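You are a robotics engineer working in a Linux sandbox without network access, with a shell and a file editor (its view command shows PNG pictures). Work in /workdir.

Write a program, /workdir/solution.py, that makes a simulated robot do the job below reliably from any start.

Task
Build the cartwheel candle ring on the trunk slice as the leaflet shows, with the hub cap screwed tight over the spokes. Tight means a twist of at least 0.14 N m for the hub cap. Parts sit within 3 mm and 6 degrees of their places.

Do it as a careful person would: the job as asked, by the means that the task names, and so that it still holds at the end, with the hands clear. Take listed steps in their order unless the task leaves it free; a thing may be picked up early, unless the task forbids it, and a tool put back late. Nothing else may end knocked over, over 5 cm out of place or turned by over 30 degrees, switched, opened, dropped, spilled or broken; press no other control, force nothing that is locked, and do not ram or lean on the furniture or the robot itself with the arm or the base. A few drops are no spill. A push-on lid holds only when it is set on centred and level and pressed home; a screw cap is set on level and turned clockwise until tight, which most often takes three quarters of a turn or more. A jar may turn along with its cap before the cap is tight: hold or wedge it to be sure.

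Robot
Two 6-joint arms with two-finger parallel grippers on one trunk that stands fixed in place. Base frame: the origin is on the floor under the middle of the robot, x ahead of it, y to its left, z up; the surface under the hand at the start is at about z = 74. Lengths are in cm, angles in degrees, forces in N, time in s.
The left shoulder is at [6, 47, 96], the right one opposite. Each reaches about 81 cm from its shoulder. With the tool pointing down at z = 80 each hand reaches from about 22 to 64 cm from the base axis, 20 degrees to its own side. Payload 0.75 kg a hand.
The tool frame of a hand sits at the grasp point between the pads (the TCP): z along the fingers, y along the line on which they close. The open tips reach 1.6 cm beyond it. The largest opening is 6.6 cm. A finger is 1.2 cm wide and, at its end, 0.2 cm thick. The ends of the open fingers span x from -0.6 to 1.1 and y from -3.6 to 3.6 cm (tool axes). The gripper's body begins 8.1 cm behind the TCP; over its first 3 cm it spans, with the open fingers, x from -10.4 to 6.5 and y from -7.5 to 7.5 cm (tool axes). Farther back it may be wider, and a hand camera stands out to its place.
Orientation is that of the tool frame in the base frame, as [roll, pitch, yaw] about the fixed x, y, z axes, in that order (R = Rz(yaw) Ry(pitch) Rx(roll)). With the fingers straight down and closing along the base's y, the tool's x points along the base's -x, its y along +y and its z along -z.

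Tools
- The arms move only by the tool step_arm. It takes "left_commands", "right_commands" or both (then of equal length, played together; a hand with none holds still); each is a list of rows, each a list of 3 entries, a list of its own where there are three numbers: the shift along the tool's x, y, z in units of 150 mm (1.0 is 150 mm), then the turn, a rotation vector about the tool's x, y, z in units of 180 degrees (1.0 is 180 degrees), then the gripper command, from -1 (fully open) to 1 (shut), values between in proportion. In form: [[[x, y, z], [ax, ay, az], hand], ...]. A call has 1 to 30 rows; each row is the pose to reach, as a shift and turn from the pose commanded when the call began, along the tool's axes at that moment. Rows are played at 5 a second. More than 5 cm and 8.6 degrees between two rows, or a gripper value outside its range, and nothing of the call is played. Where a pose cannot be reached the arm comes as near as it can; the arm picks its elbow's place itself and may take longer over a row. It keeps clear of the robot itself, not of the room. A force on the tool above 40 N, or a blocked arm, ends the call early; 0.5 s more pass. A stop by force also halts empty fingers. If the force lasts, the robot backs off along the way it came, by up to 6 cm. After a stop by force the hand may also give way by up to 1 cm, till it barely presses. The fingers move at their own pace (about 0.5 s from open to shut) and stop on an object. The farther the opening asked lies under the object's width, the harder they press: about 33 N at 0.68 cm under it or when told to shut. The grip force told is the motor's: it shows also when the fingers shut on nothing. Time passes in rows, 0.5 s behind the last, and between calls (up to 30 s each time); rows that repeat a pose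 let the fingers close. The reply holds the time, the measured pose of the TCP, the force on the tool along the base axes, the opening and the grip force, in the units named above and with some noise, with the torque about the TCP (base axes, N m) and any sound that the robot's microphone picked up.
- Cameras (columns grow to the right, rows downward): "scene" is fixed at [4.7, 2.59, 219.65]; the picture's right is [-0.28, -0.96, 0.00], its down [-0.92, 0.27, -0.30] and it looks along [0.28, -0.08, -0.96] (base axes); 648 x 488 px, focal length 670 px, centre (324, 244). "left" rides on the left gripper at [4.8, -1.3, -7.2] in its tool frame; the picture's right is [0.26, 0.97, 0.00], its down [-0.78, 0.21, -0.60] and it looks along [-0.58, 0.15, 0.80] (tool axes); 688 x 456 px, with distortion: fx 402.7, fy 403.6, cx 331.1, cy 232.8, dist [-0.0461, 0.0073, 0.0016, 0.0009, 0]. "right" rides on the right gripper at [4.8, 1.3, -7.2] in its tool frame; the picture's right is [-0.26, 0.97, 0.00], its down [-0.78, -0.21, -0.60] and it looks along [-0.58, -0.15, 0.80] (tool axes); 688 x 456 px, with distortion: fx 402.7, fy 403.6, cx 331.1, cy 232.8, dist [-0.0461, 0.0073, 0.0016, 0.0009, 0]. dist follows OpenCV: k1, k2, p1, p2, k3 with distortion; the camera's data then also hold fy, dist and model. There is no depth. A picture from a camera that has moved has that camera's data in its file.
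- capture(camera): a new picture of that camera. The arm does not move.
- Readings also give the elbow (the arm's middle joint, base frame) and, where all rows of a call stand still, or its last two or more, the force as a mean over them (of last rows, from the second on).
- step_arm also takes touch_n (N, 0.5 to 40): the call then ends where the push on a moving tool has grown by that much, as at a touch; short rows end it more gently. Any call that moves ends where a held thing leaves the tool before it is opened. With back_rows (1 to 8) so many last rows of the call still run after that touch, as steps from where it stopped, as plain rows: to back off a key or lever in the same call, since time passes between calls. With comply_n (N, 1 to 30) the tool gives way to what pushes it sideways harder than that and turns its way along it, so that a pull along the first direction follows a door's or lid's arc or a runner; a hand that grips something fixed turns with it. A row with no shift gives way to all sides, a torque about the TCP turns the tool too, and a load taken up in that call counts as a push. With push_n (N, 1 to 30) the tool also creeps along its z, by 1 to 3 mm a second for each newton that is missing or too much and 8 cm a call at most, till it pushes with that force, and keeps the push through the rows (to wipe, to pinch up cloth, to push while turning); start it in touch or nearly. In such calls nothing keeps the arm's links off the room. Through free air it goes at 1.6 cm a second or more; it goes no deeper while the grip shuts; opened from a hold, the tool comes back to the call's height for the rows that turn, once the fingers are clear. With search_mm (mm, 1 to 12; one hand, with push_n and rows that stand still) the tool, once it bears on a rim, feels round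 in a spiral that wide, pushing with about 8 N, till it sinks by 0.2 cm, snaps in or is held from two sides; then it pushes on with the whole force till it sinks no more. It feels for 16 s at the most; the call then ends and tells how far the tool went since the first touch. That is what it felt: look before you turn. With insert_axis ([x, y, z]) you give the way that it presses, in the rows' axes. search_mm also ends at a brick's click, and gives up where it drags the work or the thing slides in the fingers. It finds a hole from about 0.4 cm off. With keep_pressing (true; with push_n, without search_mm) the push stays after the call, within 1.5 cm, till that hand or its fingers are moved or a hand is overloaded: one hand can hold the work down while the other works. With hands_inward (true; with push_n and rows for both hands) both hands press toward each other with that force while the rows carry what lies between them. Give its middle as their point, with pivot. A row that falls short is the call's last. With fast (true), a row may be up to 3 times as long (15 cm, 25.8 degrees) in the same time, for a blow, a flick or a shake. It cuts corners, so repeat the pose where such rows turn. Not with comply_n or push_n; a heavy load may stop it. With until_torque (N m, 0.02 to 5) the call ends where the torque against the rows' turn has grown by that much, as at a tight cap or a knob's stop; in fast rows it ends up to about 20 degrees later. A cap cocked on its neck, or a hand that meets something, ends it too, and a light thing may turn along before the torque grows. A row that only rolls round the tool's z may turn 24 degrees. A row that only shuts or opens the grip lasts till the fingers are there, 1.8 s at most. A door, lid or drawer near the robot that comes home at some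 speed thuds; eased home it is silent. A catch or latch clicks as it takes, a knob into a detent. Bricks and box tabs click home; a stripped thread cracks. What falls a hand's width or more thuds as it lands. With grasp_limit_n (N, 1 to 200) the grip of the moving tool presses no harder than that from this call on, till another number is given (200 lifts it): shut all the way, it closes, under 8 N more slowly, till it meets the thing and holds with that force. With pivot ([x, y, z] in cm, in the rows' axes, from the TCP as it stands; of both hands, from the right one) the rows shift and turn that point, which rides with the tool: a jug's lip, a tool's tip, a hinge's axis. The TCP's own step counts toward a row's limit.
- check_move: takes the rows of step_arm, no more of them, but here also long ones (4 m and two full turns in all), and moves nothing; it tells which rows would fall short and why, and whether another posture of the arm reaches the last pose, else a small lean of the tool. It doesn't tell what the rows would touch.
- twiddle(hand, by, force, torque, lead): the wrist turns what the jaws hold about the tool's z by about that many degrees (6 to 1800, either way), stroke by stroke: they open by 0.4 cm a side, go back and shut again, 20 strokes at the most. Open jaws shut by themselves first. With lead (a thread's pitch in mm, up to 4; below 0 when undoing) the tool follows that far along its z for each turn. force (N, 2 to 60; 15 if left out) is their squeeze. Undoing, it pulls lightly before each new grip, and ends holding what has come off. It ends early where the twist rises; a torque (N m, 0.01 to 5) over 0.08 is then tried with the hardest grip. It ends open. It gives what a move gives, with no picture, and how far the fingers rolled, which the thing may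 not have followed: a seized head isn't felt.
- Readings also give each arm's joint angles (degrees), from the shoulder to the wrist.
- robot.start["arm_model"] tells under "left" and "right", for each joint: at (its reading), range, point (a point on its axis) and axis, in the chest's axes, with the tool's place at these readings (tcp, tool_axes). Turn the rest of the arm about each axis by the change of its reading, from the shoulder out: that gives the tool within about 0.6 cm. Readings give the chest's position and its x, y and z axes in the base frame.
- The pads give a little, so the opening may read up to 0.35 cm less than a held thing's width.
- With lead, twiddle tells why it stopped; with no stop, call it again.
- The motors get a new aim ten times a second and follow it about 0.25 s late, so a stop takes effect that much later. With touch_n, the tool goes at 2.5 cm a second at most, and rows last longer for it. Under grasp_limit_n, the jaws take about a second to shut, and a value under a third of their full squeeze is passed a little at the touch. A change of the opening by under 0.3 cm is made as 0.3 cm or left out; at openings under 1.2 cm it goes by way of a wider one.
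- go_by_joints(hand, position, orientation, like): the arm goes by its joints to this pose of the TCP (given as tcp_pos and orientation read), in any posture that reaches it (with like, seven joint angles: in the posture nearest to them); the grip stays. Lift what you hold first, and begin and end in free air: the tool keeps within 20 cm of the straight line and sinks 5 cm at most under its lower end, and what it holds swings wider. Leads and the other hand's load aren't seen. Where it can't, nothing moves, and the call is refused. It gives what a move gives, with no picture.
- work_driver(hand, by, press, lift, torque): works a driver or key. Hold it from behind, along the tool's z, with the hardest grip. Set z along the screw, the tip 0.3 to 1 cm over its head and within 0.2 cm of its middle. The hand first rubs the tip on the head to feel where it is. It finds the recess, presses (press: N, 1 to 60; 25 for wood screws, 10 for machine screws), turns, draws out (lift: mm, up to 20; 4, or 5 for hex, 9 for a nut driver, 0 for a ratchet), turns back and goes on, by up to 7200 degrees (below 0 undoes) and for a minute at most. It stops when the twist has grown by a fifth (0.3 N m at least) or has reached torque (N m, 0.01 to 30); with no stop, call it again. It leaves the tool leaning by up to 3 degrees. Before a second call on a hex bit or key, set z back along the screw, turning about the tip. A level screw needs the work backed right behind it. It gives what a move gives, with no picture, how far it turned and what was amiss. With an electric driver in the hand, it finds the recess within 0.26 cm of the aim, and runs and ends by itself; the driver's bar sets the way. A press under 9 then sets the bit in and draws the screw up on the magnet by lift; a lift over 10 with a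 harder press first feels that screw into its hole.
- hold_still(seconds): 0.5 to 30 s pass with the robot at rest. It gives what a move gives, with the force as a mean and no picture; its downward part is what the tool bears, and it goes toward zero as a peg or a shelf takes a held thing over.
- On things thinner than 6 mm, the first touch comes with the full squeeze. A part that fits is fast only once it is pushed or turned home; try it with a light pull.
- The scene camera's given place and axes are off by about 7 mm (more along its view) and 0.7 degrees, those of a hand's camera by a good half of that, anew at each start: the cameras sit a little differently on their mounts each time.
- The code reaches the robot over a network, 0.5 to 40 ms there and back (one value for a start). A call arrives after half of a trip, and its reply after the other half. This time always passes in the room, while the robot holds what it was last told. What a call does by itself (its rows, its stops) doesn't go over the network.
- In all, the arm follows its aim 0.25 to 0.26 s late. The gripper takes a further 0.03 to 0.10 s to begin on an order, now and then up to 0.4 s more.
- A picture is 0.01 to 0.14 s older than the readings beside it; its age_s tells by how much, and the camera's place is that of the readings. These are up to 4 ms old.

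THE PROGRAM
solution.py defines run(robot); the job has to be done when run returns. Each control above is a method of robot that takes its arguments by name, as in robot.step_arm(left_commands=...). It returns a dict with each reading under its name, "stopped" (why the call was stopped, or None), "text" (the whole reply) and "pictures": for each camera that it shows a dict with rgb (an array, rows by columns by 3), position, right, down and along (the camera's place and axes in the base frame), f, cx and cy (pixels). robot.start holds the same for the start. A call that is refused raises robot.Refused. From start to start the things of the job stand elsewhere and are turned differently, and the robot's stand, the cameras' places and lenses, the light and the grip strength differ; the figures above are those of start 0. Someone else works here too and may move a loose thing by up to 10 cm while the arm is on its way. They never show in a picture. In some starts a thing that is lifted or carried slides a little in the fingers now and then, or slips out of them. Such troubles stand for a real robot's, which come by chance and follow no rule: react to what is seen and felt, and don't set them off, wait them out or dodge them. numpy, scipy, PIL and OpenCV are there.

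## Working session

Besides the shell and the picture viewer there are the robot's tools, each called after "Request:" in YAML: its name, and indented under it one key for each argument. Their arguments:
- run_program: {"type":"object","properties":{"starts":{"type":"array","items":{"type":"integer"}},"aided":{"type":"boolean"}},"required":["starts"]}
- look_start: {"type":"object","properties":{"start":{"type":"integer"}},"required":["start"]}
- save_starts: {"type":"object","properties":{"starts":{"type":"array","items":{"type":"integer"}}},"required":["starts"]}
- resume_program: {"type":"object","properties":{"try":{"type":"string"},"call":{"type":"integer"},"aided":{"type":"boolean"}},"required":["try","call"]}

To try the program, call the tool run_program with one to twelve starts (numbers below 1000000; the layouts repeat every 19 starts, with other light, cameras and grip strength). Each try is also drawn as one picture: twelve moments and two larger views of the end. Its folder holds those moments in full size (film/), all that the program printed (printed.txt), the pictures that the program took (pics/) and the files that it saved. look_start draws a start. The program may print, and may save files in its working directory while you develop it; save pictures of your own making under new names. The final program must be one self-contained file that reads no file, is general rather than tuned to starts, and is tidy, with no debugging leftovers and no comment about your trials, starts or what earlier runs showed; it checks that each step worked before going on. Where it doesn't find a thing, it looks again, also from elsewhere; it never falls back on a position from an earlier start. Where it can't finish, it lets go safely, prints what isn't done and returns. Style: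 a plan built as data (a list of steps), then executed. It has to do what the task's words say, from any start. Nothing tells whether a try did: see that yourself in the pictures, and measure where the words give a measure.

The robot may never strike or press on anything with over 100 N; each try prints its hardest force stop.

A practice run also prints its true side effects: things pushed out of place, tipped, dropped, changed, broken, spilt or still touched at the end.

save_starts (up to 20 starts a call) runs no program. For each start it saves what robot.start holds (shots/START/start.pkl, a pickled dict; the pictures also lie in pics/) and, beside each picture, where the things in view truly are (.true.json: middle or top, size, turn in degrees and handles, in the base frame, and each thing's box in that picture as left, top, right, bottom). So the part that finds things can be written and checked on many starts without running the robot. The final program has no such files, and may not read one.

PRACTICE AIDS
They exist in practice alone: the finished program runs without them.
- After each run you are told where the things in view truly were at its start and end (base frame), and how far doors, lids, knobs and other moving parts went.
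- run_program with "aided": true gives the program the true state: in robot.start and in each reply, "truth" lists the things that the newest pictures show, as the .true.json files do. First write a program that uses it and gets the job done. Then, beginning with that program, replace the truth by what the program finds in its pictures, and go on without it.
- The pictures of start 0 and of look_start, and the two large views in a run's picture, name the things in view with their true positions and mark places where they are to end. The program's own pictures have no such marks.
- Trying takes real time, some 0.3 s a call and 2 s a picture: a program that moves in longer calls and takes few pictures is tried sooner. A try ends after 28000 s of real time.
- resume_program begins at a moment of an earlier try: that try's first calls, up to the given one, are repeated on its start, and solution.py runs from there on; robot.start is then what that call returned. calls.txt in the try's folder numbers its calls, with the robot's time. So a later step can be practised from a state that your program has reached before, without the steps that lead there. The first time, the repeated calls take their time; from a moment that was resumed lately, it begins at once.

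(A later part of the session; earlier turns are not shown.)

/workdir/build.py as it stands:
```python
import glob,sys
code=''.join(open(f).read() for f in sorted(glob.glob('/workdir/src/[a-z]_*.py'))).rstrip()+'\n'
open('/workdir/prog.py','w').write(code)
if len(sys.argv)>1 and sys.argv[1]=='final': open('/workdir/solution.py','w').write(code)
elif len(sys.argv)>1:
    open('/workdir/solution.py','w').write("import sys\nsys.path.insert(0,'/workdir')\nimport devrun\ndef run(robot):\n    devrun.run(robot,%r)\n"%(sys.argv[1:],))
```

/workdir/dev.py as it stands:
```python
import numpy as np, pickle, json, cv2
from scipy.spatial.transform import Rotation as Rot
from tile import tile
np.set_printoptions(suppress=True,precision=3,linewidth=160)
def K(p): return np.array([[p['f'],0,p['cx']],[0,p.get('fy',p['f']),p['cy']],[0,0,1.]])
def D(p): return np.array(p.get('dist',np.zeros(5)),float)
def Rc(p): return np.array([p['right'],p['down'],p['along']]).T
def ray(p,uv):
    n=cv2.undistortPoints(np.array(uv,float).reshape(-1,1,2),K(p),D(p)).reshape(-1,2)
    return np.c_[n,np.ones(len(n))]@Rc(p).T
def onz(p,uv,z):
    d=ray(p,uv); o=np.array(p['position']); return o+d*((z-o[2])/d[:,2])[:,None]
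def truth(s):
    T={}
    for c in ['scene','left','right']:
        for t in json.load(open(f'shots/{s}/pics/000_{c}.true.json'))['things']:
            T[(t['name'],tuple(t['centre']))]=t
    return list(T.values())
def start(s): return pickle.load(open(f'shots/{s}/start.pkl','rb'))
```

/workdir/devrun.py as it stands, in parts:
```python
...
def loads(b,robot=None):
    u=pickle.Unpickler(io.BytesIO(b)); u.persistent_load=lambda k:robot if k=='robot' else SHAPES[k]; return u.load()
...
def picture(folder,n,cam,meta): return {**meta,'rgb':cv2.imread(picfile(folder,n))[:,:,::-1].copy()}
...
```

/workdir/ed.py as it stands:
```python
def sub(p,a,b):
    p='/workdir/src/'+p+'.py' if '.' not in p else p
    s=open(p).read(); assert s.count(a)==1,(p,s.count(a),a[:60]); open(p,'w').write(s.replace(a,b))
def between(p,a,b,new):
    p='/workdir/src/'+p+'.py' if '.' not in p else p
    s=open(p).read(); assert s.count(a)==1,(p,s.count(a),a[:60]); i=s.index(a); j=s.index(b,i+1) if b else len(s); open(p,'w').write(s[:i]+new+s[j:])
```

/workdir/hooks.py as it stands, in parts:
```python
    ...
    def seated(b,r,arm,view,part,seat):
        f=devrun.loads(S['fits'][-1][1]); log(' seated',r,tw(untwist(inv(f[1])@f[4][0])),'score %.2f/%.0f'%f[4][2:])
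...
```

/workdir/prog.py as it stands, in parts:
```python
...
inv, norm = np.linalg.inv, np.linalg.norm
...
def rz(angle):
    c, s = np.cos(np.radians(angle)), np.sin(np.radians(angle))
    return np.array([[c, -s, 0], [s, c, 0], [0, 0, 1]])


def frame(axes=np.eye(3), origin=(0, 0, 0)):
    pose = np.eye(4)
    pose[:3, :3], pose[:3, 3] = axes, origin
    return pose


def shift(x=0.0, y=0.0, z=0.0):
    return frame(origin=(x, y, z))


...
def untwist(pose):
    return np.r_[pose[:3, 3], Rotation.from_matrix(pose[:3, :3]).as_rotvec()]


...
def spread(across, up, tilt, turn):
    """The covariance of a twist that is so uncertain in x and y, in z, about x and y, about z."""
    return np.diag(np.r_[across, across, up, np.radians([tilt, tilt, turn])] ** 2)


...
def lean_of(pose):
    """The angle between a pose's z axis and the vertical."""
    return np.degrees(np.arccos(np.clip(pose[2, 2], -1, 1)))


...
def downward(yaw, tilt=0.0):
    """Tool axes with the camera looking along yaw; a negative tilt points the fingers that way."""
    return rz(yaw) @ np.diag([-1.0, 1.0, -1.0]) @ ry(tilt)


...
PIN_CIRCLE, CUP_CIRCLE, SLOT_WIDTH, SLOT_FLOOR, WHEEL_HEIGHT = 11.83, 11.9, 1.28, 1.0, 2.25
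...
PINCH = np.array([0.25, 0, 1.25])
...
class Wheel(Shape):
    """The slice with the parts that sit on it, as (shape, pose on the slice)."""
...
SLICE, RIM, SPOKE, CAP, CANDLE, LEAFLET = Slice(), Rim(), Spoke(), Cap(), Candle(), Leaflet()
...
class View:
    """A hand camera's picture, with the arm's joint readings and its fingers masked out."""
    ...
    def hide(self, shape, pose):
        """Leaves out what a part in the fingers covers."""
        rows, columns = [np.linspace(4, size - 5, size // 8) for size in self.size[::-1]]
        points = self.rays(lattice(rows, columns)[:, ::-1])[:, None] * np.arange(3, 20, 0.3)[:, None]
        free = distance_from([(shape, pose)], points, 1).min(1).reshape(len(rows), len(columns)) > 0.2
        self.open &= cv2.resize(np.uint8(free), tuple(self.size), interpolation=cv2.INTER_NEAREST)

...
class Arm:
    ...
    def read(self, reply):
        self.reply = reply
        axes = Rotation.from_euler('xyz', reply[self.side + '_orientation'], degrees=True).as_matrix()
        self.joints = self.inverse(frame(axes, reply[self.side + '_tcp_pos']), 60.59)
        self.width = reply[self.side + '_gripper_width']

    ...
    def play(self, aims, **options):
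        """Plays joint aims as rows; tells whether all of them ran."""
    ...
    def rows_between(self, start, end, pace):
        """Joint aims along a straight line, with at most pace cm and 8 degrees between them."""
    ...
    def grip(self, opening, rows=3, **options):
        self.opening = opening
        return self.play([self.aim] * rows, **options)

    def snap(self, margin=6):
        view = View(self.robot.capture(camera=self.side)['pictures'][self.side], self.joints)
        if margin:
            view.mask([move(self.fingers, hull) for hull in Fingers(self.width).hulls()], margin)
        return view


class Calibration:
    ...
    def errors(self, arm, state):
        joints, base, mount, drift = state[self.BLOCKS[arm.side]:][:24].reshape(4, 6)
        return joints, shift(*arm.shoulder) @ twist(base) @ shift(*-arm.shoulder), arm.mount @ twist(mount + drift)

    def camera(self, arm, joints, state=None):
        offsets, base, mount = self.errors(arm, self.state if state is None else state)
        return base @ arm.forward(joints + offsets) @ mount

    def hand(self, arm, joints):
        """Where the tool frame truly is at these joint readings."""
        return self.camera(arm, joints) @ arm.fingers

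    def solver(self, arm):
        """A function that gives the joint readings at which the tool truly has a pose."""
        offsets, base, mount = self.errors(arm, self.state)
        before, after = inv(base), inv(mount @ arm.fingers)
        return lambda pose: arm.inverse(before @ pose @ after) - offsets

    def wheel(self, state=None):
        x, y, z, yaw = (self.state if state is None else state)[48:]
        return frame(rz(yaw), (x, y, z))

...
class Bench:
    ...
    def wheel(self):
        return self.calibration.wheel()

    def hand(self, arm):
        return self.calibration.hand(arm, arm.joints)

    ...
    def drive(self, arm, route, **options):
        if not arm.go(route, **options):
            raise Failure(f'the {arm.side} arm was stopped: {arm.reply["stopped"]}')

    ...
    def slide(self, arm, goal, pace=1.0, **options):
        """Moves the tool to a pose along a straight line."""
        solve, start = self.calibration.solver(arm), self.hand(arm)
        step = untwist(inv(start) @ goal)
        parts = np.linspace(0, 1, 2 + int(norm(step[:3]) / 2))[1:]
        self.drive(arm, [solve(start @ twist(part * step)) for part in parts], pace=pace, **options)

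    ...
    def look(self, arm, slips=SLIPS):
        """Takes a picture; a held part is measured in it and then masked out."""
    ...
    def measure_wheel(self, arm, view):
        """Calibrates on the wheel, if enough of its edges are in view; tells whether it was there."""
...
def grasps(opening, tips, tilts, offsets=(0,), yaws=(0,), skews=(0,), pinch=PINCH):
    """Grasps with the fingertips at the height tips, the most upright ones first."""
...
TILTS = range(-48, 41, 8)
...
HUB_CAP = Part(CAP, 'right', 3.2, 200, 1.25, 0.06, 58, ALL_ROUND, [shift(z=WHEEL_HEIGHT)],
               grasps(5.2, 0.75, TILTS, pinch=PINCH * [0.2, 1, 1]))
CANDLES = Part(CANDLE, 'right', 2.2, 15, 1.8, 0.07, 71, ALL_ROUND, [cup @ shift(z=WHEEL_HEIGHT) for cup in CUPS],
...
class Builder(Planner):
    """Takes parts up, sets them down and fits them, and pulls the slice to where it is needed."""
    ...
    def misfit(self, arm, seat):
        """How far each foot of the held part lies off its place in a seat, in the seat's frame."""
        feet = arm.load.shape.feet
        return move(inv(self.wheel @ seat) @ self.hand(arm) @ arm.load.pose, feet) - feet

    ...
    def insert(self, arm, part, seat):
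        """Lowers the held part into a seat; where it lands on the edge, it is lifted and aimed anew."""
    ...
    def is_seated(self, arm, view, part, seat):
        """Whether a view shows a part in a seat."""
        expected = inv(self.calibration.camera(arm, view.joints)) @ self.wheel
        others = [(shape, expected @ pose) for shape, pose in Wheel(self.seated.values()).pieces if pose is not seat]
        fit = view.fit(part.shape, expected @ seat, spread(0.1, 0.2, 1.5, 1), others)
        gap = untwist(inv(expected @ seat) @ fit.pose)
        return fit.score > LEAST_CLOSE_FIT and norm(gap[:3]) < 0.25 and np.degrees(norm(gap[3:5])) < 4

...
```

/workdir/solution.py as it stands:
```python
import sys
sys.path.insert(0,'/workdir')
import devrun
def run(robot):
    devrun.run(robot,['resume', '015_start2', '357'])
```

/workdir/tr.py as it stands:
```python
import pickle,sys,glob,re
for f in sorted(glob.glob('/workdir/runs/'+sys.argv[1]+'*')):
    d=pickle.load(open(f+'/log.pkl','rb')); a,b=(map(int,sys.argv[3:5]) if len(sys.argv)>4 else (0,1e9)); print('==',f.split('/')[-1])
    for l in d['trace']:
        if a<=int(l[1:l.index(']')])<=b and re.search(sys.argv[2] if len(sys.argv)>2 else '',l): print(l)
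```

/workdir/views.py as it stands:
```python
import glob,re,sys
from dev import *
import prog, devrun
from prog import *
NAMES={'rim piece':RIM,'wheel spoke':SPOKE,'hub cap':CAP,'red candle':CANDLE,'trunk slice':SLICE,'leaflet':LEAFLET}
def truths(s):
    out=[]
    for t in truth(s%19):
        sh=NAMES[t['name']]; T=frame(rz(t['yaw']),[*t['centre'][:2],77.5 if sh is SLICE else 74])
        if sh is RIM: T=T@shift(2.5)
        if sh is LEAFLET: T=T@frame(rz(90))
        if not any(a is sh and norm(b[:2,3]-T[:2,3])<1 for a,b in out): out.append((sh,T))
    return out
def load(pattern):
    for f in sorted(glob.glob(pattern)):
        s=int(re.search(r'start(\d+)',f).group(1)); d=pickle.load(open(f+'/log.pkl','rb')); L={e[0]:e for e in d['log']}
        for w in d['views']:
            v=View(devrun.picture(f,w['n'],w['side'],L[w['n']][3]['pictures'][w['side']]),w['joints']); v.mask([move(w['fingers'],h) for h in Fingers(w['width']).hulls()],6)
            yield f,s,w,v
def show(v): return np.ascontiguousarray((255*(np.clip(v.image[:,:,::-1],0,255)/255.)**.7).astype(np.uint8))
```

```bash
cd /workdir && python3 - <<'EOF'
import pickle
d=pickle.load(open('runs/019_start2/log.pkl','rb')); L={e[0]:e for e in d['log']}
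r=L[416][3]; print(L[416][2]); print(r['text'][:400]); print({k:v for k,v in r.items() if not k.startswith(('left','right','chest')) and k!='text'})
print(L[415][3]['t'],L[415][3]['right_tcp_pos'],L[415][3]['right_orientation'])
EOF
head -c 900 runs/019_start2/printed.txt; ls runs/019_start2 runs/019_start2/film; python3 ov.py 019 405 407 409 414
```

```text
{'hand': 'right', 'by': 720, 'force': 20, 'torque': 0.22, 'lead': 1.5}
t: 612.8
left_tcp_pos: [36.52, 42.23, 105.4]
left_orientation: [-180.0, 0.4, 179.9]
left_contact_force: [0.0, -0.8, 0.6]
left_mean force: [0.11, 0.1, 0.0]
left_torque: [0.01, 0.02, 0.0]
left_gripper_width: 3.95
left_grip_force: 0.1
left_joint angles: [8.9, -9.7, 0.0, 102.0, 0.0, 87.4, 8.8]
left_elbow: [6.83, 46.93, 126.6]
right_tcp_pos: [35.23, -0.29, 82.19]
right_orientation: [-178.2, 1.6, 89.1]

{'stopped': None, 't': 612.8, 'fingers rolled': 330.0, 'strokes': 7, 'pictures': {}}
547.9 [35.56, 0.05, 82.37] [178.8, -1.4, -122.4]
t: 612.8
left_tcp_pos: [36.52, 42.23, 105.4]
left_orientation: [-180.0, 0.4, 179.9]
left_contact_force: [0.0, -0.8, 0.6]
left_mean force: [0.11, 0.1, 0.0]
left_torque: [0.01, 0.02, 0.0]
left_gripper_width: 3.95
left_grip_force: 0.1
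left_joint angles: [8.9, -9.7, 0.0, 102.0, 0.0, 87.4, 8.8]
left_elbow: [6.83, 46.93, 126.6]
right_tcp_pos: [35.23, -0.29, 82.19]
right_orientation: [-178.2, 1.6, 89.1]
right_contact_force: [-2.2, -2.6, -2.5]
right_mean force: [-2.55, -4.81, -2.64]
right_torque: [0.22, -0.09, 0.03]
right_gripper_width: 6.61
right_grip_force: 0.0
right_joint angles: [57.7, 50.9, 0.0, 54.9, 0.8, 76.5, 148.4]
right_elbow: [20.51, -24.2, 110.27]
chest position: [0.01, -0.01, 95.99]
chest axes: [[1.0, 0.0, 0.0], [0.0, 1.0, 0.0], [0.0, 0.0, 1.0]]
fingers rolled: 330.0
strokes: 7
Traceback (most recent call last):
  File "/workdir/devrun.py", line 56, in run
    if args[0]=='resume': runs/019_start2:
calls.txt
film
film.png
log.pkl
pics
printed.txt
solution.py

runs/019_start2/film:
00_187s.png
01_208s.png
02_232s.png
03_258s.png
04_288s.png
05_320s.png
06_357s.png
07_397s.png
08_441s.png
09_491s.png
10_548s.png
11_613s.png
```

View /workdir/tmp/a.png

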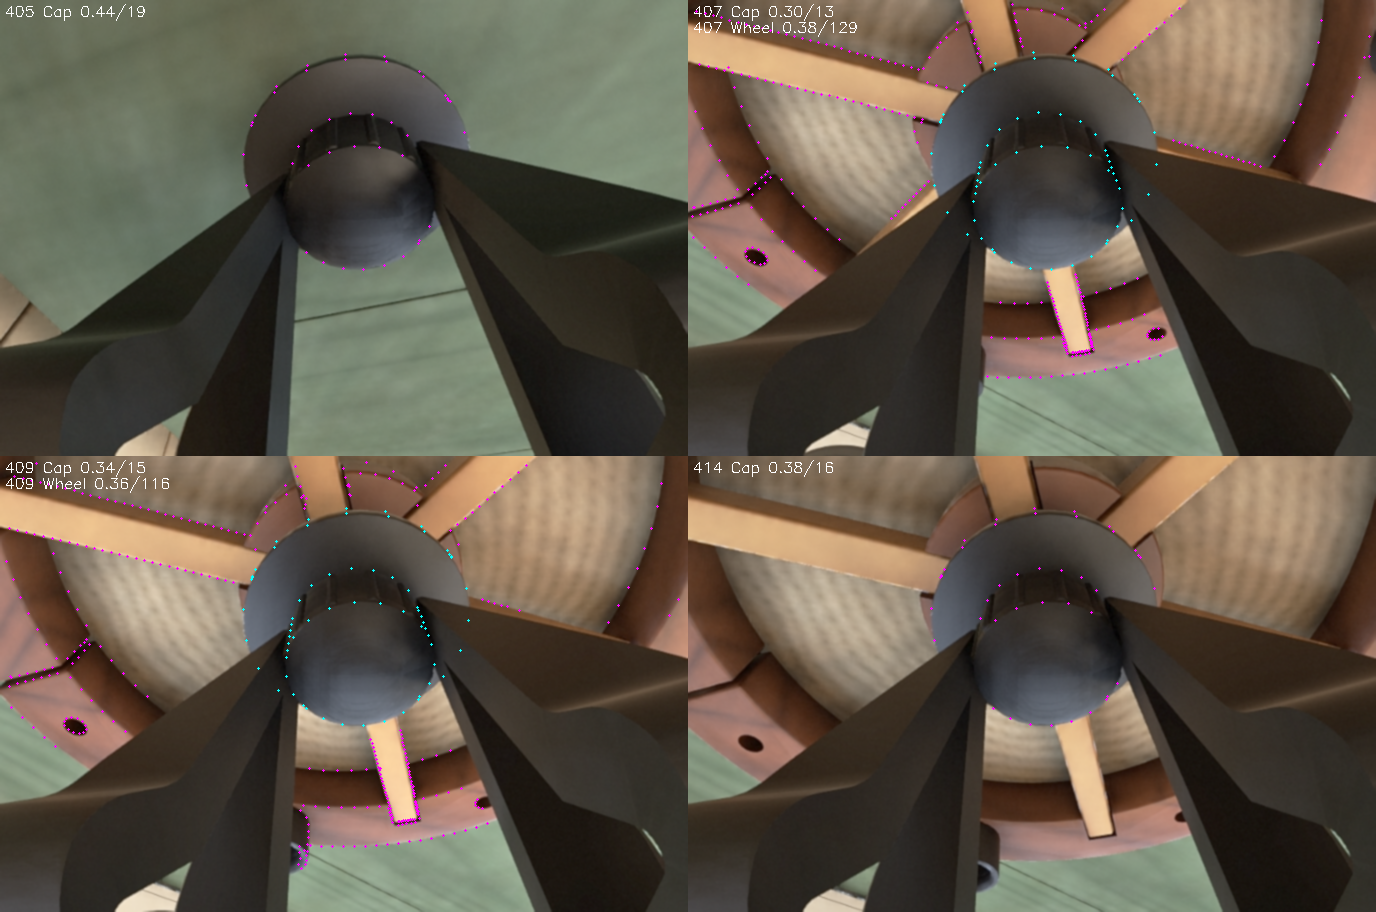

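View /workdir/runs/019_start2/film.png

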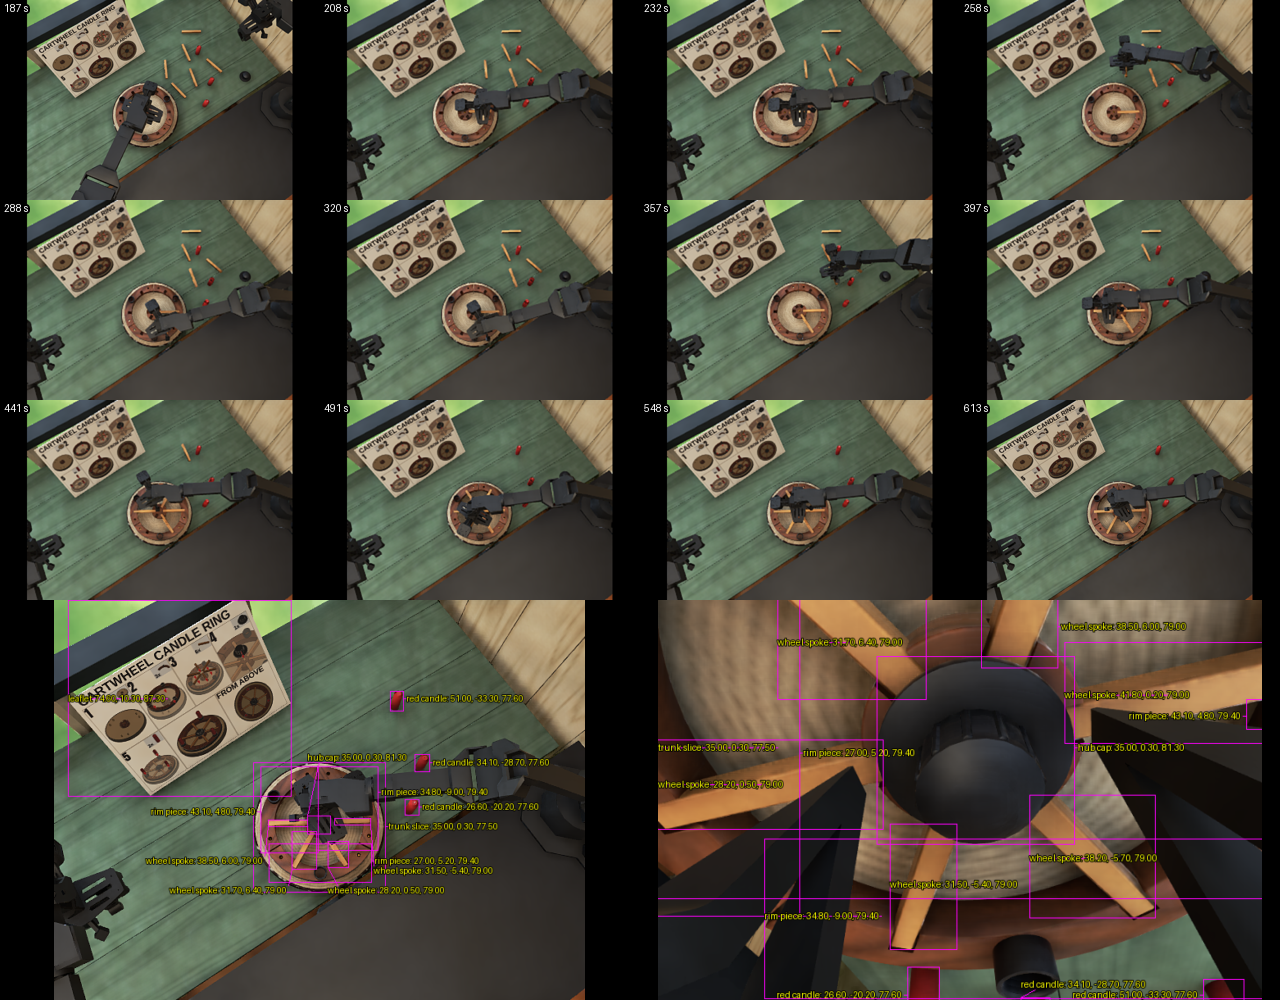

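```bash
cd /workdir && cat > exp1.py <<'EOF'
import sys
sys.path.insert(0,'/workdir')
import pickle, prog, devrun
from prog import *
np.set_printoptions(suppress=True,precision=2)
def run(robot):
    def show(r): print({k:v for k,v in r.items() if not k.startswith(('left','chest','right joints','right_el')) and k not in ('text','pictures')}, r['text'].split('\n')[-3:])
    for k in range(3):
        r=robot.twiddle(hand='right',by=720,force=20,torque=0.22,lead=1.5); show(r)
        if r['fingers rolled']<100: break
EOF
cp exp1.py solution.py; tail -3 runs/019_start2/calls.txt | cut -c1-200
```

```text
414 546.3 s capture
415 547.9 s step_arm
416 612.8 s twiddle
```

Request:
resume_program:
  try: "019_start2"
  call: 416

```text
start 2: the program ran to its end; ended at 713 s after 2 calls; force stops 0; side effects: cartwheel cap is still touched; picture: runs/020_start2/film.png
truly, at the start (base frame, cm): trunk slice middle [38.0, 6.3, 77.5], turned 178.0 degrees; rim piece middle [27.4, 41.2, 76.0], turned -176.0 degrees; red candle middle [26.6, -20.2, 77.6], turned 134.0 degrees; rim piece middle [38.5, 39.5, 76.0], turned -3.0 degrees; red candle middle [51.0, -33.3, 77.6], turned -99.0 degrees; rim piece middle [53.8, 36.2, 76.0], turned -19.0 degrees; red candle middle [34.1, -28.7, 77.6], turned 142.0 degrees; wheel spoke middle [39.5, -13.8, 74.6], turned 9.0 degrees; wheel spoke middle [40.6, -36.2, 74.6], turned -168.0 degrees; wheel spoke middle [52.3, -14.7, 74.6], turned 151.0 degrees; wheel spoke middle [62.8, -37.7, 74.6], turned -122.0 degrees; wheel spoke middle [41.1, -23.7, 74.6], turned -16.0 degrees; wheel spoke middle [54.3, -28.4, 74.6], turned 168.0 degrees; hub cap middle [27.5, -46.0, 75.3], turned 6.0 degrees; leaflet middle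 [74.6, 10.3, 87.3], turned -87.0 degrees
truly, at the end (base frame, cm): trunk slice middle [35.0, 0.4, 77.5], turned 179.0 degrees; rim piece middle [27.0, 5.2, 79.4], turned 149.0 degrees; red candle middle [26.6, -20.2, 77.6], turned 134.0 degrees; rim piece middle [43.1, 4.8, 79.4], turned 29.0 degrees; red candle middle [51.0, -33.3, 77.6], turned -99.0 degrees; rim piece middle [34.8, -9.0, 79.4], turned -91.0 degrees; red candle middle [34.1, -28.7, 77.6], turned 142.0 degrees; wheel spoke middle [31.5, -5.4, 79.0], turned 59.0 degrees; wheel spoke middle [38.5, 6.1, 79.0], turned -122.0 degrees; wheel spoke middle [28.2, 0.6, 79.0], turned 178.0 degrees; wheel spoke middle [41.8, 0.2, 79.0], turned 179.0 degrees; wheel spoke middle [31.7, 6.4, 79.0], turned 118.0 degrees; hub cap middle [35.0, 0.4, 81.3], turned 25.0 degrees; leaflet middle [74.6, 10.3, 87.3], turned -87.0 degrees
{'stopped': None, 't': 675.5, 'right_tcp_pos': [34.47, 0.44, 82.02], 'right_orientation': [-177.9, -0.1, 90.9], 'right_contact_force': [3.8, 11.2, 6.2], 'right_mean force': [3.95, 10.05, 5.81], 'right_torque': [-0.27, -0.06, 0.0], 'right_gripper_width': 6.54, 'right_grip_force': 0.1, 'right_joint angles': [58.4, 50.4, 0.0, 56.2, 1.9, 74.4, 146.9], 'fingers rolled': 108.0, 'strokes': 4} ['chest axes: [[1.0, 0.0, 0.0002], [0.0, 1.0, 0.0], [-0.0002, 0.0, 1.0]]', 'fingers rolled: 108.0', 'strokes: 4']
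{'stopped': 'the arm has no room for the strokes', 't': 712.7, 'right_tcp_pos': [35.41, -0.05, 82.08], 'right_orientation': [-178.8, 0.9, 64.3], 'right_contact_force': [0.6, 1.7, 0.5], 'right_torque': [-0.04, 0.11, 0.06], 'right_gripper_width': 3.08, 'right_grip_force': 18.0, 'right_joint angles': [57.6, 50.5, 0.0, 55.8, 1.1, 74.7, 172.9], 'fingers rolled': 82.0, 'strokes': 4} ['fingers rolled: 82.0', 'strokes: 4', 'stopped: the arm has no room for the strokes']
```

```bash
cd /workdir && cat > exp1.py <<'EOF'
import sys
sys.path.insert(0,'/workdir')
import pickle, prog, devrun
from prog import *
def screw(self,arm,part,seat):
    total=0
    for stroke in range(4):
        while arm.aim[5]<150:
            aim=arm.aim+[0,0,0,0,0,20]; arm.play(arm.rows_between(arm.aim,aim,1)+[aim]*2); total+=20
            r=arm.reply; tq=r['right_torque'][2]
            print(total,'lag %.2f'%(arm.joints-arm.aim)[5],'tq',tq,'F',r['right_contact_force'],'gap',self.misfit(arm,seat)[0],arm.width)
            if abs(tq)>.35: 
                self.look(arm); return
        self.look(arm); print('look',self.misfit(arm,seat)[0])
        arm.grip(4.4)
        goal=self.wheel@seat@frame(rz(0))@inv(arm.load.pose)
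        solve=self.calibration.solver(arm)
        goal=min((solve(self.wheel@seat@shift(z=self.misfit(arm,seat)[0,2])@frame(rz(a))@inv(arm.load.pose)) for a in range(0,360,5)),key=lambda q:abs(q[5]+150))
        self.drive(arm,[goal]); arm.grip(0.)
Builder.screw=screw
def run(robot): devrun.run(robot,['resume','019_start2','394','1'])
EOF
cp exp1.py solution.py
```

```text
(no output)
```

Request:
resume_program:
  try: "019_start2"
  call: 394

```text
start 2: the program ran to its end; ended at 684 s after 97 calls; force stops 0; side effects: none; picture: runs/021_start2/film.png
truly, at the start (base frame, cm): trunk slice middle [38.0, 6.3, 77.5], turned 178.0 degrees; rim piece middle [27.4, 41.2, 76.0], turned -176.0 degrees; red candle middle [26.6, -20.2, 77.6], turned 134.0 degrees; rim piece middle [38.5, 39.5, 76.0], turned -3.0 degrees; red candle middle [51.0, -33.3, 77.6], turned -99.0 degrees; rim piece middle [53.8, 36.2, 76.0], turned -19.0 degrees; red candle middle [34.1, -28.7, 77.6], turned 142.0 degrees; wheel spoke middle [39.5, -13.8, 74.6], turned 9.0 degrees; wheel spoke middle [40.6, -36.2, 74.6], turned -168.0 degrees; wheel spoke middle [52.3, -14.7, 74.6], turned 151.0 degrees; wheel spoke middle [62.8, -37.7, 74.6], turned -122.0 degrees; wheel spoke middle [41.1, -23.7, 74.6], turned -16.0 degrees; wheel spoke middle [54.3, -28.4, 74.6], turned 168.0 degrees; hub cap middle [27.5, -46.0, 75.3], turned 6.0 degrees; leaflet middle [74.6, 10.3, 87.3], turned -87.0 degrees
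truly, at the end (base frame, cm): trunk slice middle [34.9, 0.2, 77.5], turned 178.0 degrees; rim piece middle [27.0, 5.2, 79.4], turned 148.0 degrees; red candle middle [26.6, -20.2, 77.6], turned 134.0 degrees; rim piece middle [43.1, 4.5, 79.4], turned 28.0 degrees; red candle middle [51.0, -33.3, 77.6], turned -99.0 degrees; rim piece middle [34.5, -9.1, 79.4], turned -92.0 degrees; red candle middle [34.1, -28.7, 77.6], turned 142.0 degrees; wheel spoke middle [31.3, -5.5, 79.0], turned 58.0 degrees; wheel spoke middle [38.5, 5.9, 79.0], turned -123.0 degrees; wheel spoke middle [28.1, 0.5, 79.0], turned 178.0 degrees; wheel spoke middle [41.6, -0.1, 79.0], turned 178.0 degrees; wheel spoke middle [38.0, -5.8, 79.0], turned 118.0 degrees; wheel spoke middle [31.7, 6.2, 79.0], turned 118.0 degrees; hub cap middle [34.9, 0.2, 81.2], turned -40.0 degrees
81 -0.01  0.39] 3.04
480 lag -0.73 tq 0.03 F [-10.0, -16.4, 0.3] gap [-0.75  0.01  0.4 ] 3.04
look [-0.62  0.03  0.29]
500 lag -0.47 tq 0.09 F [-9.5, -18.3, 1.4] gap [-0.27 -0.39  0.26] 3.11
520 lag -0.45 tq 0.07 F [-2.9, -6.4, 5.2] gap [-0.43 -0.49  0.2 ] 3.11
540 lag -0.66 tq 0.08 F [1.3, 0.6, 5.8] gap [-0.63 -0.54  0.19] 3.15
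560 lag -0.66 tq 0.02 F [-11.5, -17.8, 0.7] gap [-0.84 -0.57  0.22] 3.15
580 lag -0.52 tq 0.04 F [0.1, 0.0, 5.2] gap [-1.03 -0.47  0.21] 3.15
600 lag -0.49 tq 0.06 F [0.5, -1.5, 7.7] gap [-1.15 -0.31  0.19] 3.15
620 lag -0.55 tq 0.04 F [1.6, 2.7, 5.7] gap [-1.22 -0.11  0.19] 3.11
640 lag -0.44 tq 0.02 F [-3.1, -5.8, 5.1] gap [-1.23  0.09  0.2 ] 3.11
660 lag -0.70 tq 0.06 F [-4.5, -7.3, 4.3] gap [-1.17  0.27  0.17] 3.11
680 lag -0.71 tq 0.03 F [-8.0, -13.1, 1.8] gap [-1.06  0.44  0.16] 3.11
700 lag -0.78 tq 0.04 F [1.8, 0.6, 2.8] gap [-0.9   0.54  0.14] 3.11
720 lag -0.27 tq 0.03 F [2.0, 1.1, 3.6] gap [-0.69  0.59  0.09] 3.15
740 lag -0.61 tq 0.01 F [-5.3, -10.1, 2.3] gap [-0.51  0.56  0.08] 3.15
760 lag -0.23 tq 0.07 F [3.3, 4.5, 4.5] gap [-0.35  0.48  0.06] 3.15
780 lag -0.37 tq 0.04 F [1.9, 1.6, 2.7] gap [-0.22  0.34  0.06] 3.15
800 lag -0.52 tq -0.02 F [-10.1, -16.1, 0.2] gap [-0.13  0.17  0.05] 3.11
look [-0.62  0.07  0.15]
820 lag -0.86 tq 0.06 F [-5.3, -11.2, 3.2] gap [-0.17 -0.55  0.08] 2.87
840 lag -1.78 tq 0.21 F [-9.0, -16.8, 5.4] gap [-0.37 -0.69  0.1 ] 2.87
860 lag -1.56 tq 0.19 F [-2.7, -7.7, 9.3] gap [-0.55 -0.73  0.11] 2.9
880 lag -1.59 tq 0.19 F [-13.9, -22.5, 7.3] gap [-0.56 -0.66  0.12] 2.9
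900 lag -1.41 tq 0.15 F [-6.4, -11.3, 9.8] gap [-0.61 -0.49  0.11] 2.9
920 lag -0.77 tq 0.12 F [-13.6, -21.4, 8.1] gap [-0.68 -0.25  0.11] 2.9
940 lag -0.62 tq 0.07 F [-13.1, -20.4, 8.2] gap [-0.69  0.02  0.1 ] 2.9
960 lag -0.34 tq 0.07 F [-7.2, -12.2, 8.2] gap [-0.65  0.24  0.07] 2.87
980 lag -0.17 tq 0.04 F [-4.8, -7.8, 7.1] gap [-0.57  0.52  0.05] 2.87
1000 lag -0.25 tq -0.03 F [-15.6, -20.9, 3.3] gap [-0.4   0.75  0.02] 2.87
1020 lag 0.04 tq 0.0 F [-3.3, 0.0, 5.3] gap [-0.17  0.87 -0.02] 2.83
1040 lag -0.67 tq 0.04 F [-11.8, -14.2, 0.3] gap [0.09 0.95 0.  ] 2.83
1060 lag -0.82 tq 0.13 F [-1.1, 1.9, 0.5] gap [ 0.32  0.92 -0.  ] 2.83
1080 lag -0.94 tq 0.12 F [4.8, 10.9, -0.2] gap [0.56 0.79 0.01] 2.83
1100 lag -0.71 tq 0.11 F [5.6, 10.2, 0.4] gap [0.45 0.57 0.01] 2.83
1120 lag -0.73 tq 0.09 F [7.4, 13.0, 0.0] gap [0.55 0.29 0.01] 2.83
look [-0.24  0.11  0.07]
the candle ring is built
calls 491 pics 11 simt 684 real 374 cpu 2
```

```bash
cd /workdir && head -27 runs/021_start2/printed.txt | cut -c1-100; python3 tr.py 021 | grep -v gap | cut -c1-120; python3 - <<'EOF'
import pickle
d=pickle.load(open('/workdir/runs/021_start2/log.pkl','rb')); print([e[0] for e in d['log'] if e[1]=='capture'])
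EOF
```

```text
20 lag -0.28 tq 0.06 F [-8.0, -13.6, 2.8] gap [ 0.14 -0.06  0.42] 3.04
40 lag -0.47 tq 0.04 F [-6.1, -9.8, 6.5] gap [ 0.1  -0.11  0.41] 3.04
60 lag -0.69 tq 0.13 F [2.4, 1.8, 8.4] gap [ 0.06 -0.14  0.42] 3.04
80 lag -1.21 tq 0.14 F [3.8, 1.9, 10.0] gap [ 0.03 -0.13  0.41] 3.04
100 lag -1.11 tq 0.14 F [-9.0, -17.0, 7.5] gap [-0.01 -0.13  0.39] 3.04
120 lag -0.92 tq 0.09 F [-15.0, -25.6, 6.9] gap [-0.08 -0.09  0.38] 3.04
140 lag -0.68 tq 0.07 F [-0.9, -2.5, 12.2] gap [ 0.03 -0.02  0.29] 3.04
160 lag -0.34 tq 0.05 F [-3.3, -7.2, 9.4] gap [0.12 0.03 0.23] 3.04
look [0.11 0.04 0.34]
180 lag -0.76 tq 0.08 F [4.2, 6.3, -3.5] gap [-0.04  0.15  0.35] 3.11
200 lag -0.79 tq 0.11 F [0.8, 3.0, -2.1] gap [-0.21  0.13  0.38] 3.11
220 lag -0.60 tq 0.08 F [-3.9, -4.3, -3.9] gap [-0.34  0.12  0.4 ] 3.08
240 lag -0.57 tq 0.08 F [-6.3, -9.5, -4.1] gap [-0.42  0.1   0.42] 3.08
260 lag -0.73 tq 0.05 F [6.2, 9.4, -0.6] gap [-0.44 -0.01  0.43] 3.04
280 lag -0.47 tq 0.06 F [4.3, 6.5, -1.6] gap [-0.55 -0.04  0.45] 3.04
300 lag -0.34 tq 0.09 F [9.5, 14.1, -1.3] gap [-0.58 -0.07  0.43] 3.04
320 lag -0.77 tq 0.06 F [0.9, 0.9, -2.9] gap [-0.59 -0.09  0.43] 3.04
340 lag -0.66 tq 0.03 F [-1.6, -4.0, -2.1] gap [-0.8  -0.1   0.42] 3.04
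360 lag -0.38 tq 0.06 F [4.3, 5.8, 0.2] gap [-0.84 -0.11  0.42] 3.04
380 lag -0.67 tq 0.04 F [-6.6, -12.7, -0.4] gap [-0.86 -0.12  0.42] 3.04
400 lag -0.61 tq 0.07 F [-1.8, -6.1, 0.5] gap [-0.89 -0.12  0.42] 3.04
420 lag -0.75 tq 0.09 F [-8.1, -15.5, -0.4] gap [-0.89 -0.11  0.42] 3.04
440 lag -0.75 tq 0.07 F [-1.1, -6.0, 0.5] gap [-0.89 -0.08  0.41] 3.04
460 lag -0.60 tq 0.05 F [-3.5, -7.2, -0.2] gap [-0.81 -0.01  0.39] 3.04
480 lag -0.73 tq 0.03 F [-10.0, -16.4, 0.3] gap [-0.75  0.01  0.4 ] 3.04
look [-0.62  0.03  0.29]
500 lag -0.47 tq 0.09 F [-9.5, -18.3, 1.4] gap [-0.27 -0.39  0.26] 3.11
== 021_start2
[394] checkpoint hub cap 9 t 0
[394] pick hub cap right [ 28. -46.] tilt 0 cost 2.6 open 5.2 
[399]     settled (-0.11 0.02 -0.03|-0.1 -0.2 -0.5)
[402]  insert at 56
[419]   load 2 w 3.04 (-0.00 -0.00 -0.11|0.1 -0.2 -0.0) score 0.37/16
[440]   load 3 w 3.04 (0.10 -0.00 0.11|-0.3 1.5 0.0) score 0.48/20
[461]   load 3 w 3.11 (-0.50 -0.01 -0.09|-0.9 0.2 0.1) score 0.42/17
[482]   load 3 w 2.83 (-0.77 0.01 -0.05|-0.2 -2.3 -0.1) score 0.49/17
[491]   wheel True (0.08 -0.20 -0.04|-0.0 -0.0 -0.8) score 0.40/384
[491] wheel at [ 35.01   0.4   77.31 -61.78]
[491]  seated True (0.05 -0.00 0.12|-0.0 -0.3 -0.0) score 0.34/24
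[396, 398, 402, 404, 406, 409, 419, 440, 461, 482, 491]
```

```bash
cd /workdir && python3 ov.py 021 419 440 461 482; python3 - <<'EOF'
import pickle,numpy as np
d=pickle.load(open('/workdir/runs/021_start2/log.pkl','rb'))
for e in d['log']:
    if e[0] in (410,418,420,421,422,426,430,434,439,441,442,443,452,460,462,463,464,472,481): r=e[3]; print(e[0],r['right_tcp_pos'],r['right_orientation'],r['right_joint angles'],r['right_gripper_width'])
EOF
```

```text
410 [35.55, 0.02, 82.39] [178.8, -0.6, -121.9] [57.4, 50.4, 0.0, 55.5, 1.2, 74.8, -1.0] 3.08
418 [35.38, -0.44, 82.19] [-178.5, 1.5, 78.2] [57.4, 50.4, 0.0, 55.9, 0.9, 75.6, 159.0] 3.04
420 [35.37, -0.46, 82.2] [-178.5, 1.5, 78.2] [57.5, 50.4, 0.0, 55.9, 0.9, 75.7, 159.0] 4.44
421 [35.15, -0.48, 82.27] [177.8, 0.6, -51.7] [57.5, 50.0, 0.0, 56.5, 1.3, 75.5, -71.3] 4.44
422 [35.13, -0.51, 82.24] [-179.8, 2.3, 28.1] [57.5, 49.9, 0.0, 56.7, 1.3, 75.3, -151.1] 4.44
426 [34.81, -0.34, 82.25] [178.3, 1.5, -31.0] [57.8, 49.6, 0.0, 57.2, 1.5, 74.9, -91.7] 3.08
430 [35.23, -0.46, 82.27] [178.4, -1.1, -111.6] [57.4, 49.6, 0.0, 57.1, 1.4, 74.7, -11.5] 3.04
434 [35.38, -1.03, 82.27] [-178.2, -1.9, 168.4] [57.0, 49.5, 0.0, 57.3, 1.2, 75.6, 68.2] 3.04
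439 [34.94, -1.14, 82.27] [-178.0, 2.9, 68.7] [57.2, 49.5, 0.0, 57.6, 1.4, 76.2, 168.1] 3.04
441 [34.94, -1.16, 82.27] [-178.0, 2.9, 68.7] [57.2, 49.4, 0.0, 57.6, 1.4, 76.2, 168.1] 4.44
442 [34.98, -0.71, 82.31] [176.2, 0.3, -60.1] [57.2, 50.4, 0.0, 55.7, 2.0, 77.2, -63.3] 4.44
443 [34.96, -0.49, 82.28] [-179.4, 3.9, 28.2] [57.2, 50.8, 0.0, 55.0, 2.4, 77.3, -151.6] 4.44
452 [35.03, -0.8, 82.17] [178.3, -4.3, -131.4] [57.0, 51.1, 0.0, 54.6, 2.4, 78.3, 7.8] 3.11
460 [35.12, -0.64, 82.05] [-177.0, 3.1, 68.7] [57.0, 51.3, 0.0, 54.5, 2.4, 77.9, 167.8] 3.11
462 [35.12, -0.64, 82.05] [-177.0, 3.1, 68.7] [57.0, 51.3, 0.0, 54.5, 2.4, 77.9, 167.8] 4.44
463 [35.19, -0.09, 82.02] [176.1, 1.4, -59.9] [57.0, 51.9, 0.0, 53.3, 3.1, 77.6, -63.9] 4.41
464 [35.13, -0.01, 82.02] [-178.5, 4.1, 28.3] [57.0, 52.0, 0.0, 53.1, 3.4, 77.7, -152.1] 4.44
472 [35.09, -0.76, 82.01] [176.0, -3.8, -110.8] [56.7, 51.9, 0.0, 53.5, 3.1, 79.2, -13.1] 2.9
481 [35.53, 0.38, 81.89] [-176.6, 1.0, 69.4] [57.0, 52.5, 0.0, 52.4, 3.2, 76.8, 166.8] 2.83
```

View /workdir/tmp/a.png

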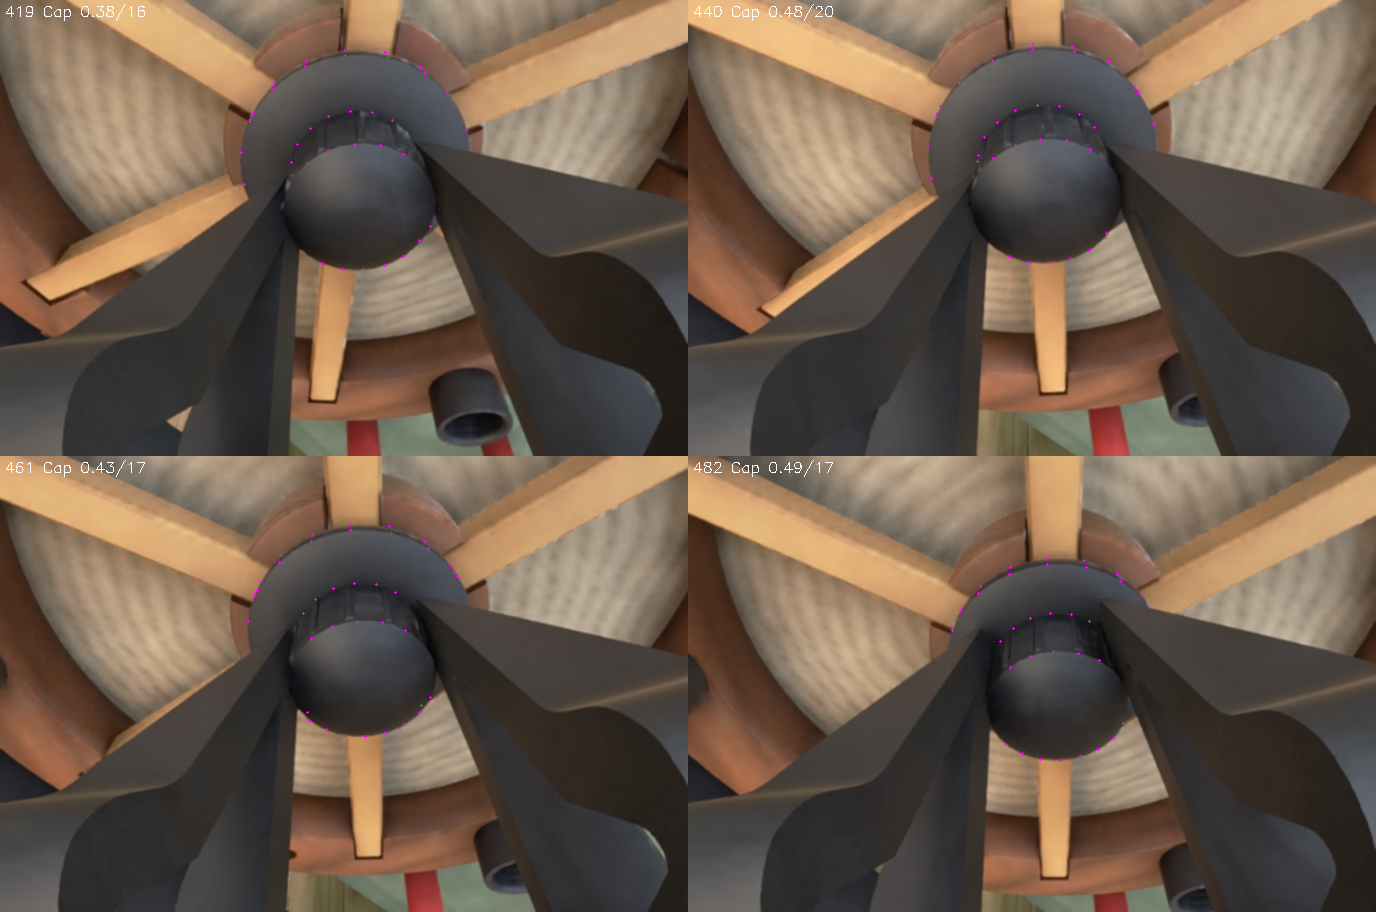

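```bash
cd /workdir && cat > capan.py <<'EOF'
from views import *
f='runs/021_start2'; d=pickle.load(open(f+'/log.pkl','rb')); L={e[0]:e for e in d['log']}
b=devrun.loads(d['checks'][394],None); arm=b.arms['right']; c=b.calibration
np.set_printoptions(suppress=True,precision=2,linewidth=200)
def tw(t): return '(%.2f %.2f %.2f|%.1f %.1f %.1f)'%(*t[:3],*np.degrees(t[3:]))
q=np.array([57,50,55,1,75,0.]); 
print('flange in tool',tw(untwist(inv(c.errors(arm,c.state)[2]@arm.fingers))), 'joints',c.state[24:30],'base',c.state[30:36],'mount',c.state[36:42])
for n in (404,406,409,419,440,461,482):
    r=L[n-1][3]; arm.read(r); v=View(devrun.picture(f,n,'right',L[n][3]['pictures']['right']),arm.joints); v.open=cv2.imdecode(d['masks'][n],0)
    cap=max((x for x in (devrun.loads(x) for k,x in d['fits'] if k==n) if x[0] is CAP),key=lambda x:x[4][3])[4][0]
    v.hide(CAP,cap)
    exp=inv(c.camera(arm,arm.joints))@b.wheel
    fit=v.fit(Wheel(b.seated.values()),exp,spread(.6,.2,.7,2))
    print(n,'wheel off',tw(untwist(inv(exp)@fit.pose)),'%.2f'%fit.score,'cap on wheel',(inv(fit.pose)@cap)[:3,3],'%.1f'%lean_of(inv(fit.pose)@cap),'cap in tool',(inv(arm.fingers)@cap)[:3,3], 'tool lean %.1f'%(180-lean_of(inv(fit.pose)@arm.fingers)))
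EOF
python3 capan.py
```

```text
flange in tool (-0.15 0.01 -0.17|0.1 0.2 0.1) joints [ 0.91  0.05 -0.28 -1.38 -1.61  0.57] base [-0.2  -0.03  0.11  0.    0.    0.  ] mount [-0.64 -0.37  0.14 -0.    0.    0.  ]
404 wheel off (-0.00 -0.02 0.03|0.0 -0.1 -0.2) 0.36 cap on wheel [-0.1  -0.02  5.06] 0.8 cap in tool [0.22 0.   2.33] tool lean 0.3
406 wheel off (0.01 -0.05 0.03|-0.2 0.3 -0.1) 0.37 cap on wheel [-0.03  0.03  4.47] 0.5 cap in tool [0.23 0.01 2.32] tool lean 0.2
409 wheel off (-0.00 -0.03 0.01|-0.1 0.2 -0.3) 0.37 cap on wheel [-0.01  0.06  3.3 ] 0.6 cap in tool [ 0.21 -0.01  2.34] tool lean 1.0
419 wheel off (-0.12 0.22 0.08|-0.2 0.1 -0.2) 0.39 cap on wheel [ 0.02 -0.11  2.55] 0.3 cap in tool [ 0.22 -0.01  2.21] tool lean 0.7
440 wheel off (0.31 -0.48 -0.01|-0.1 -0.4 -0.1) 0.35 cap on wheel [ 0.01 -0.04  2.56] 0.7 cap in tool [0.34 0.   2.34] tool lean 1.4
461 wheel off (0.27 -0.45 0.05|-0.2 0.2 -0.3) 0.33 cap on wheel [-0.01 -0.09  2.37] 0.3 cap in tool [-0.16  0.02  2.26] tool lean 2.1
482 wheel off (0.05 -0.22 0.02|-0.1 0.2 -0.9) 0.36 cap on wheel [-0.03 -0.02  2.33] 0.3 cap in tool [-0.97  0.03  2.18] tool lean 1.5
```

```bash
cd /workdir && cat > e1.py <<'EOF'
from ed import *
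sub('d_arm','''    def solver(self, arm):''','''    def spindle(self, arm):
        """The frame, in the tool's, whose z is the axis of the wrist's roll."""
        return inv(self.errors(arm, self.state)[2] @ arm.fingers)

    def solver(self, arm):''')
sub('f_planning','grasps(5.2, 0.75, TILTS, pinch=PINCH * [0.2, 1, 1]))','grasps(5.2, 0.75, TILTS, pinch=PINCH * [0, 1, 1]))')
EOF
python3 e1.py; python3 build.py; cat > exp1.py <<'EOF'
import sys
sys.path.insert(0,'/workdir')
import pickle, prog, devrun
from prog import *
def screw(self,arm,part,seat):
    total=0; force=12; high=0
    for stroke in range(8):
        arm.load=None; self.drive(arm,[arm.joints]); arm.grip(4.8)
        def goal():
            q=self.calibration.solver(arm)(self.wheel@frame(downward(0),(0,0,WHEEL_HEIGHT+2.5))@inv(self.calibration.spindle(arm))); q[5]=-160; return q
        self.drive(arm,[goal()])
        view=arm.snap(); view.hide(CAP,inv(self.calibration.camera(arm,view.joints))@self.wheel@seat); self.measure_wheel(arm,view); self.is_seated(arm,view,part,seat)
        self.drive(arm,[goal()])
        arm.grip(0.,grasp_limit_n=force); out=[]
        self.slide(arm,shift(z=-.15)@self.hand(arm))
        while arm.aim[5]<150:
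            aim=arm.aim+[0,0,0,0,0,32]; arm.play(arm.rows_between(arm.aim,aim,1)); total+=32
            r=arm.reply; tq=r['right_torque'][2]
            out.append('%.2f/%.1f'%(tq,(arm.aim-arm.joints)[5]))
            if tq>.2:
                high+=1
                if high%2==0: force+=7; arm.grip(0.,grasp_limit_n=force); out.append('F%d'%force)
            if high>=8: break
        print(total,arm.width,r['right_grip_force'],' '.join(out))
        if high>=8: break
Builder.screw=screw
def run(robot): devrun.run(robot,['resume','019_start2','394','1'])
EOF
cp exp1.py solution.py
```

```text
(no output)
```

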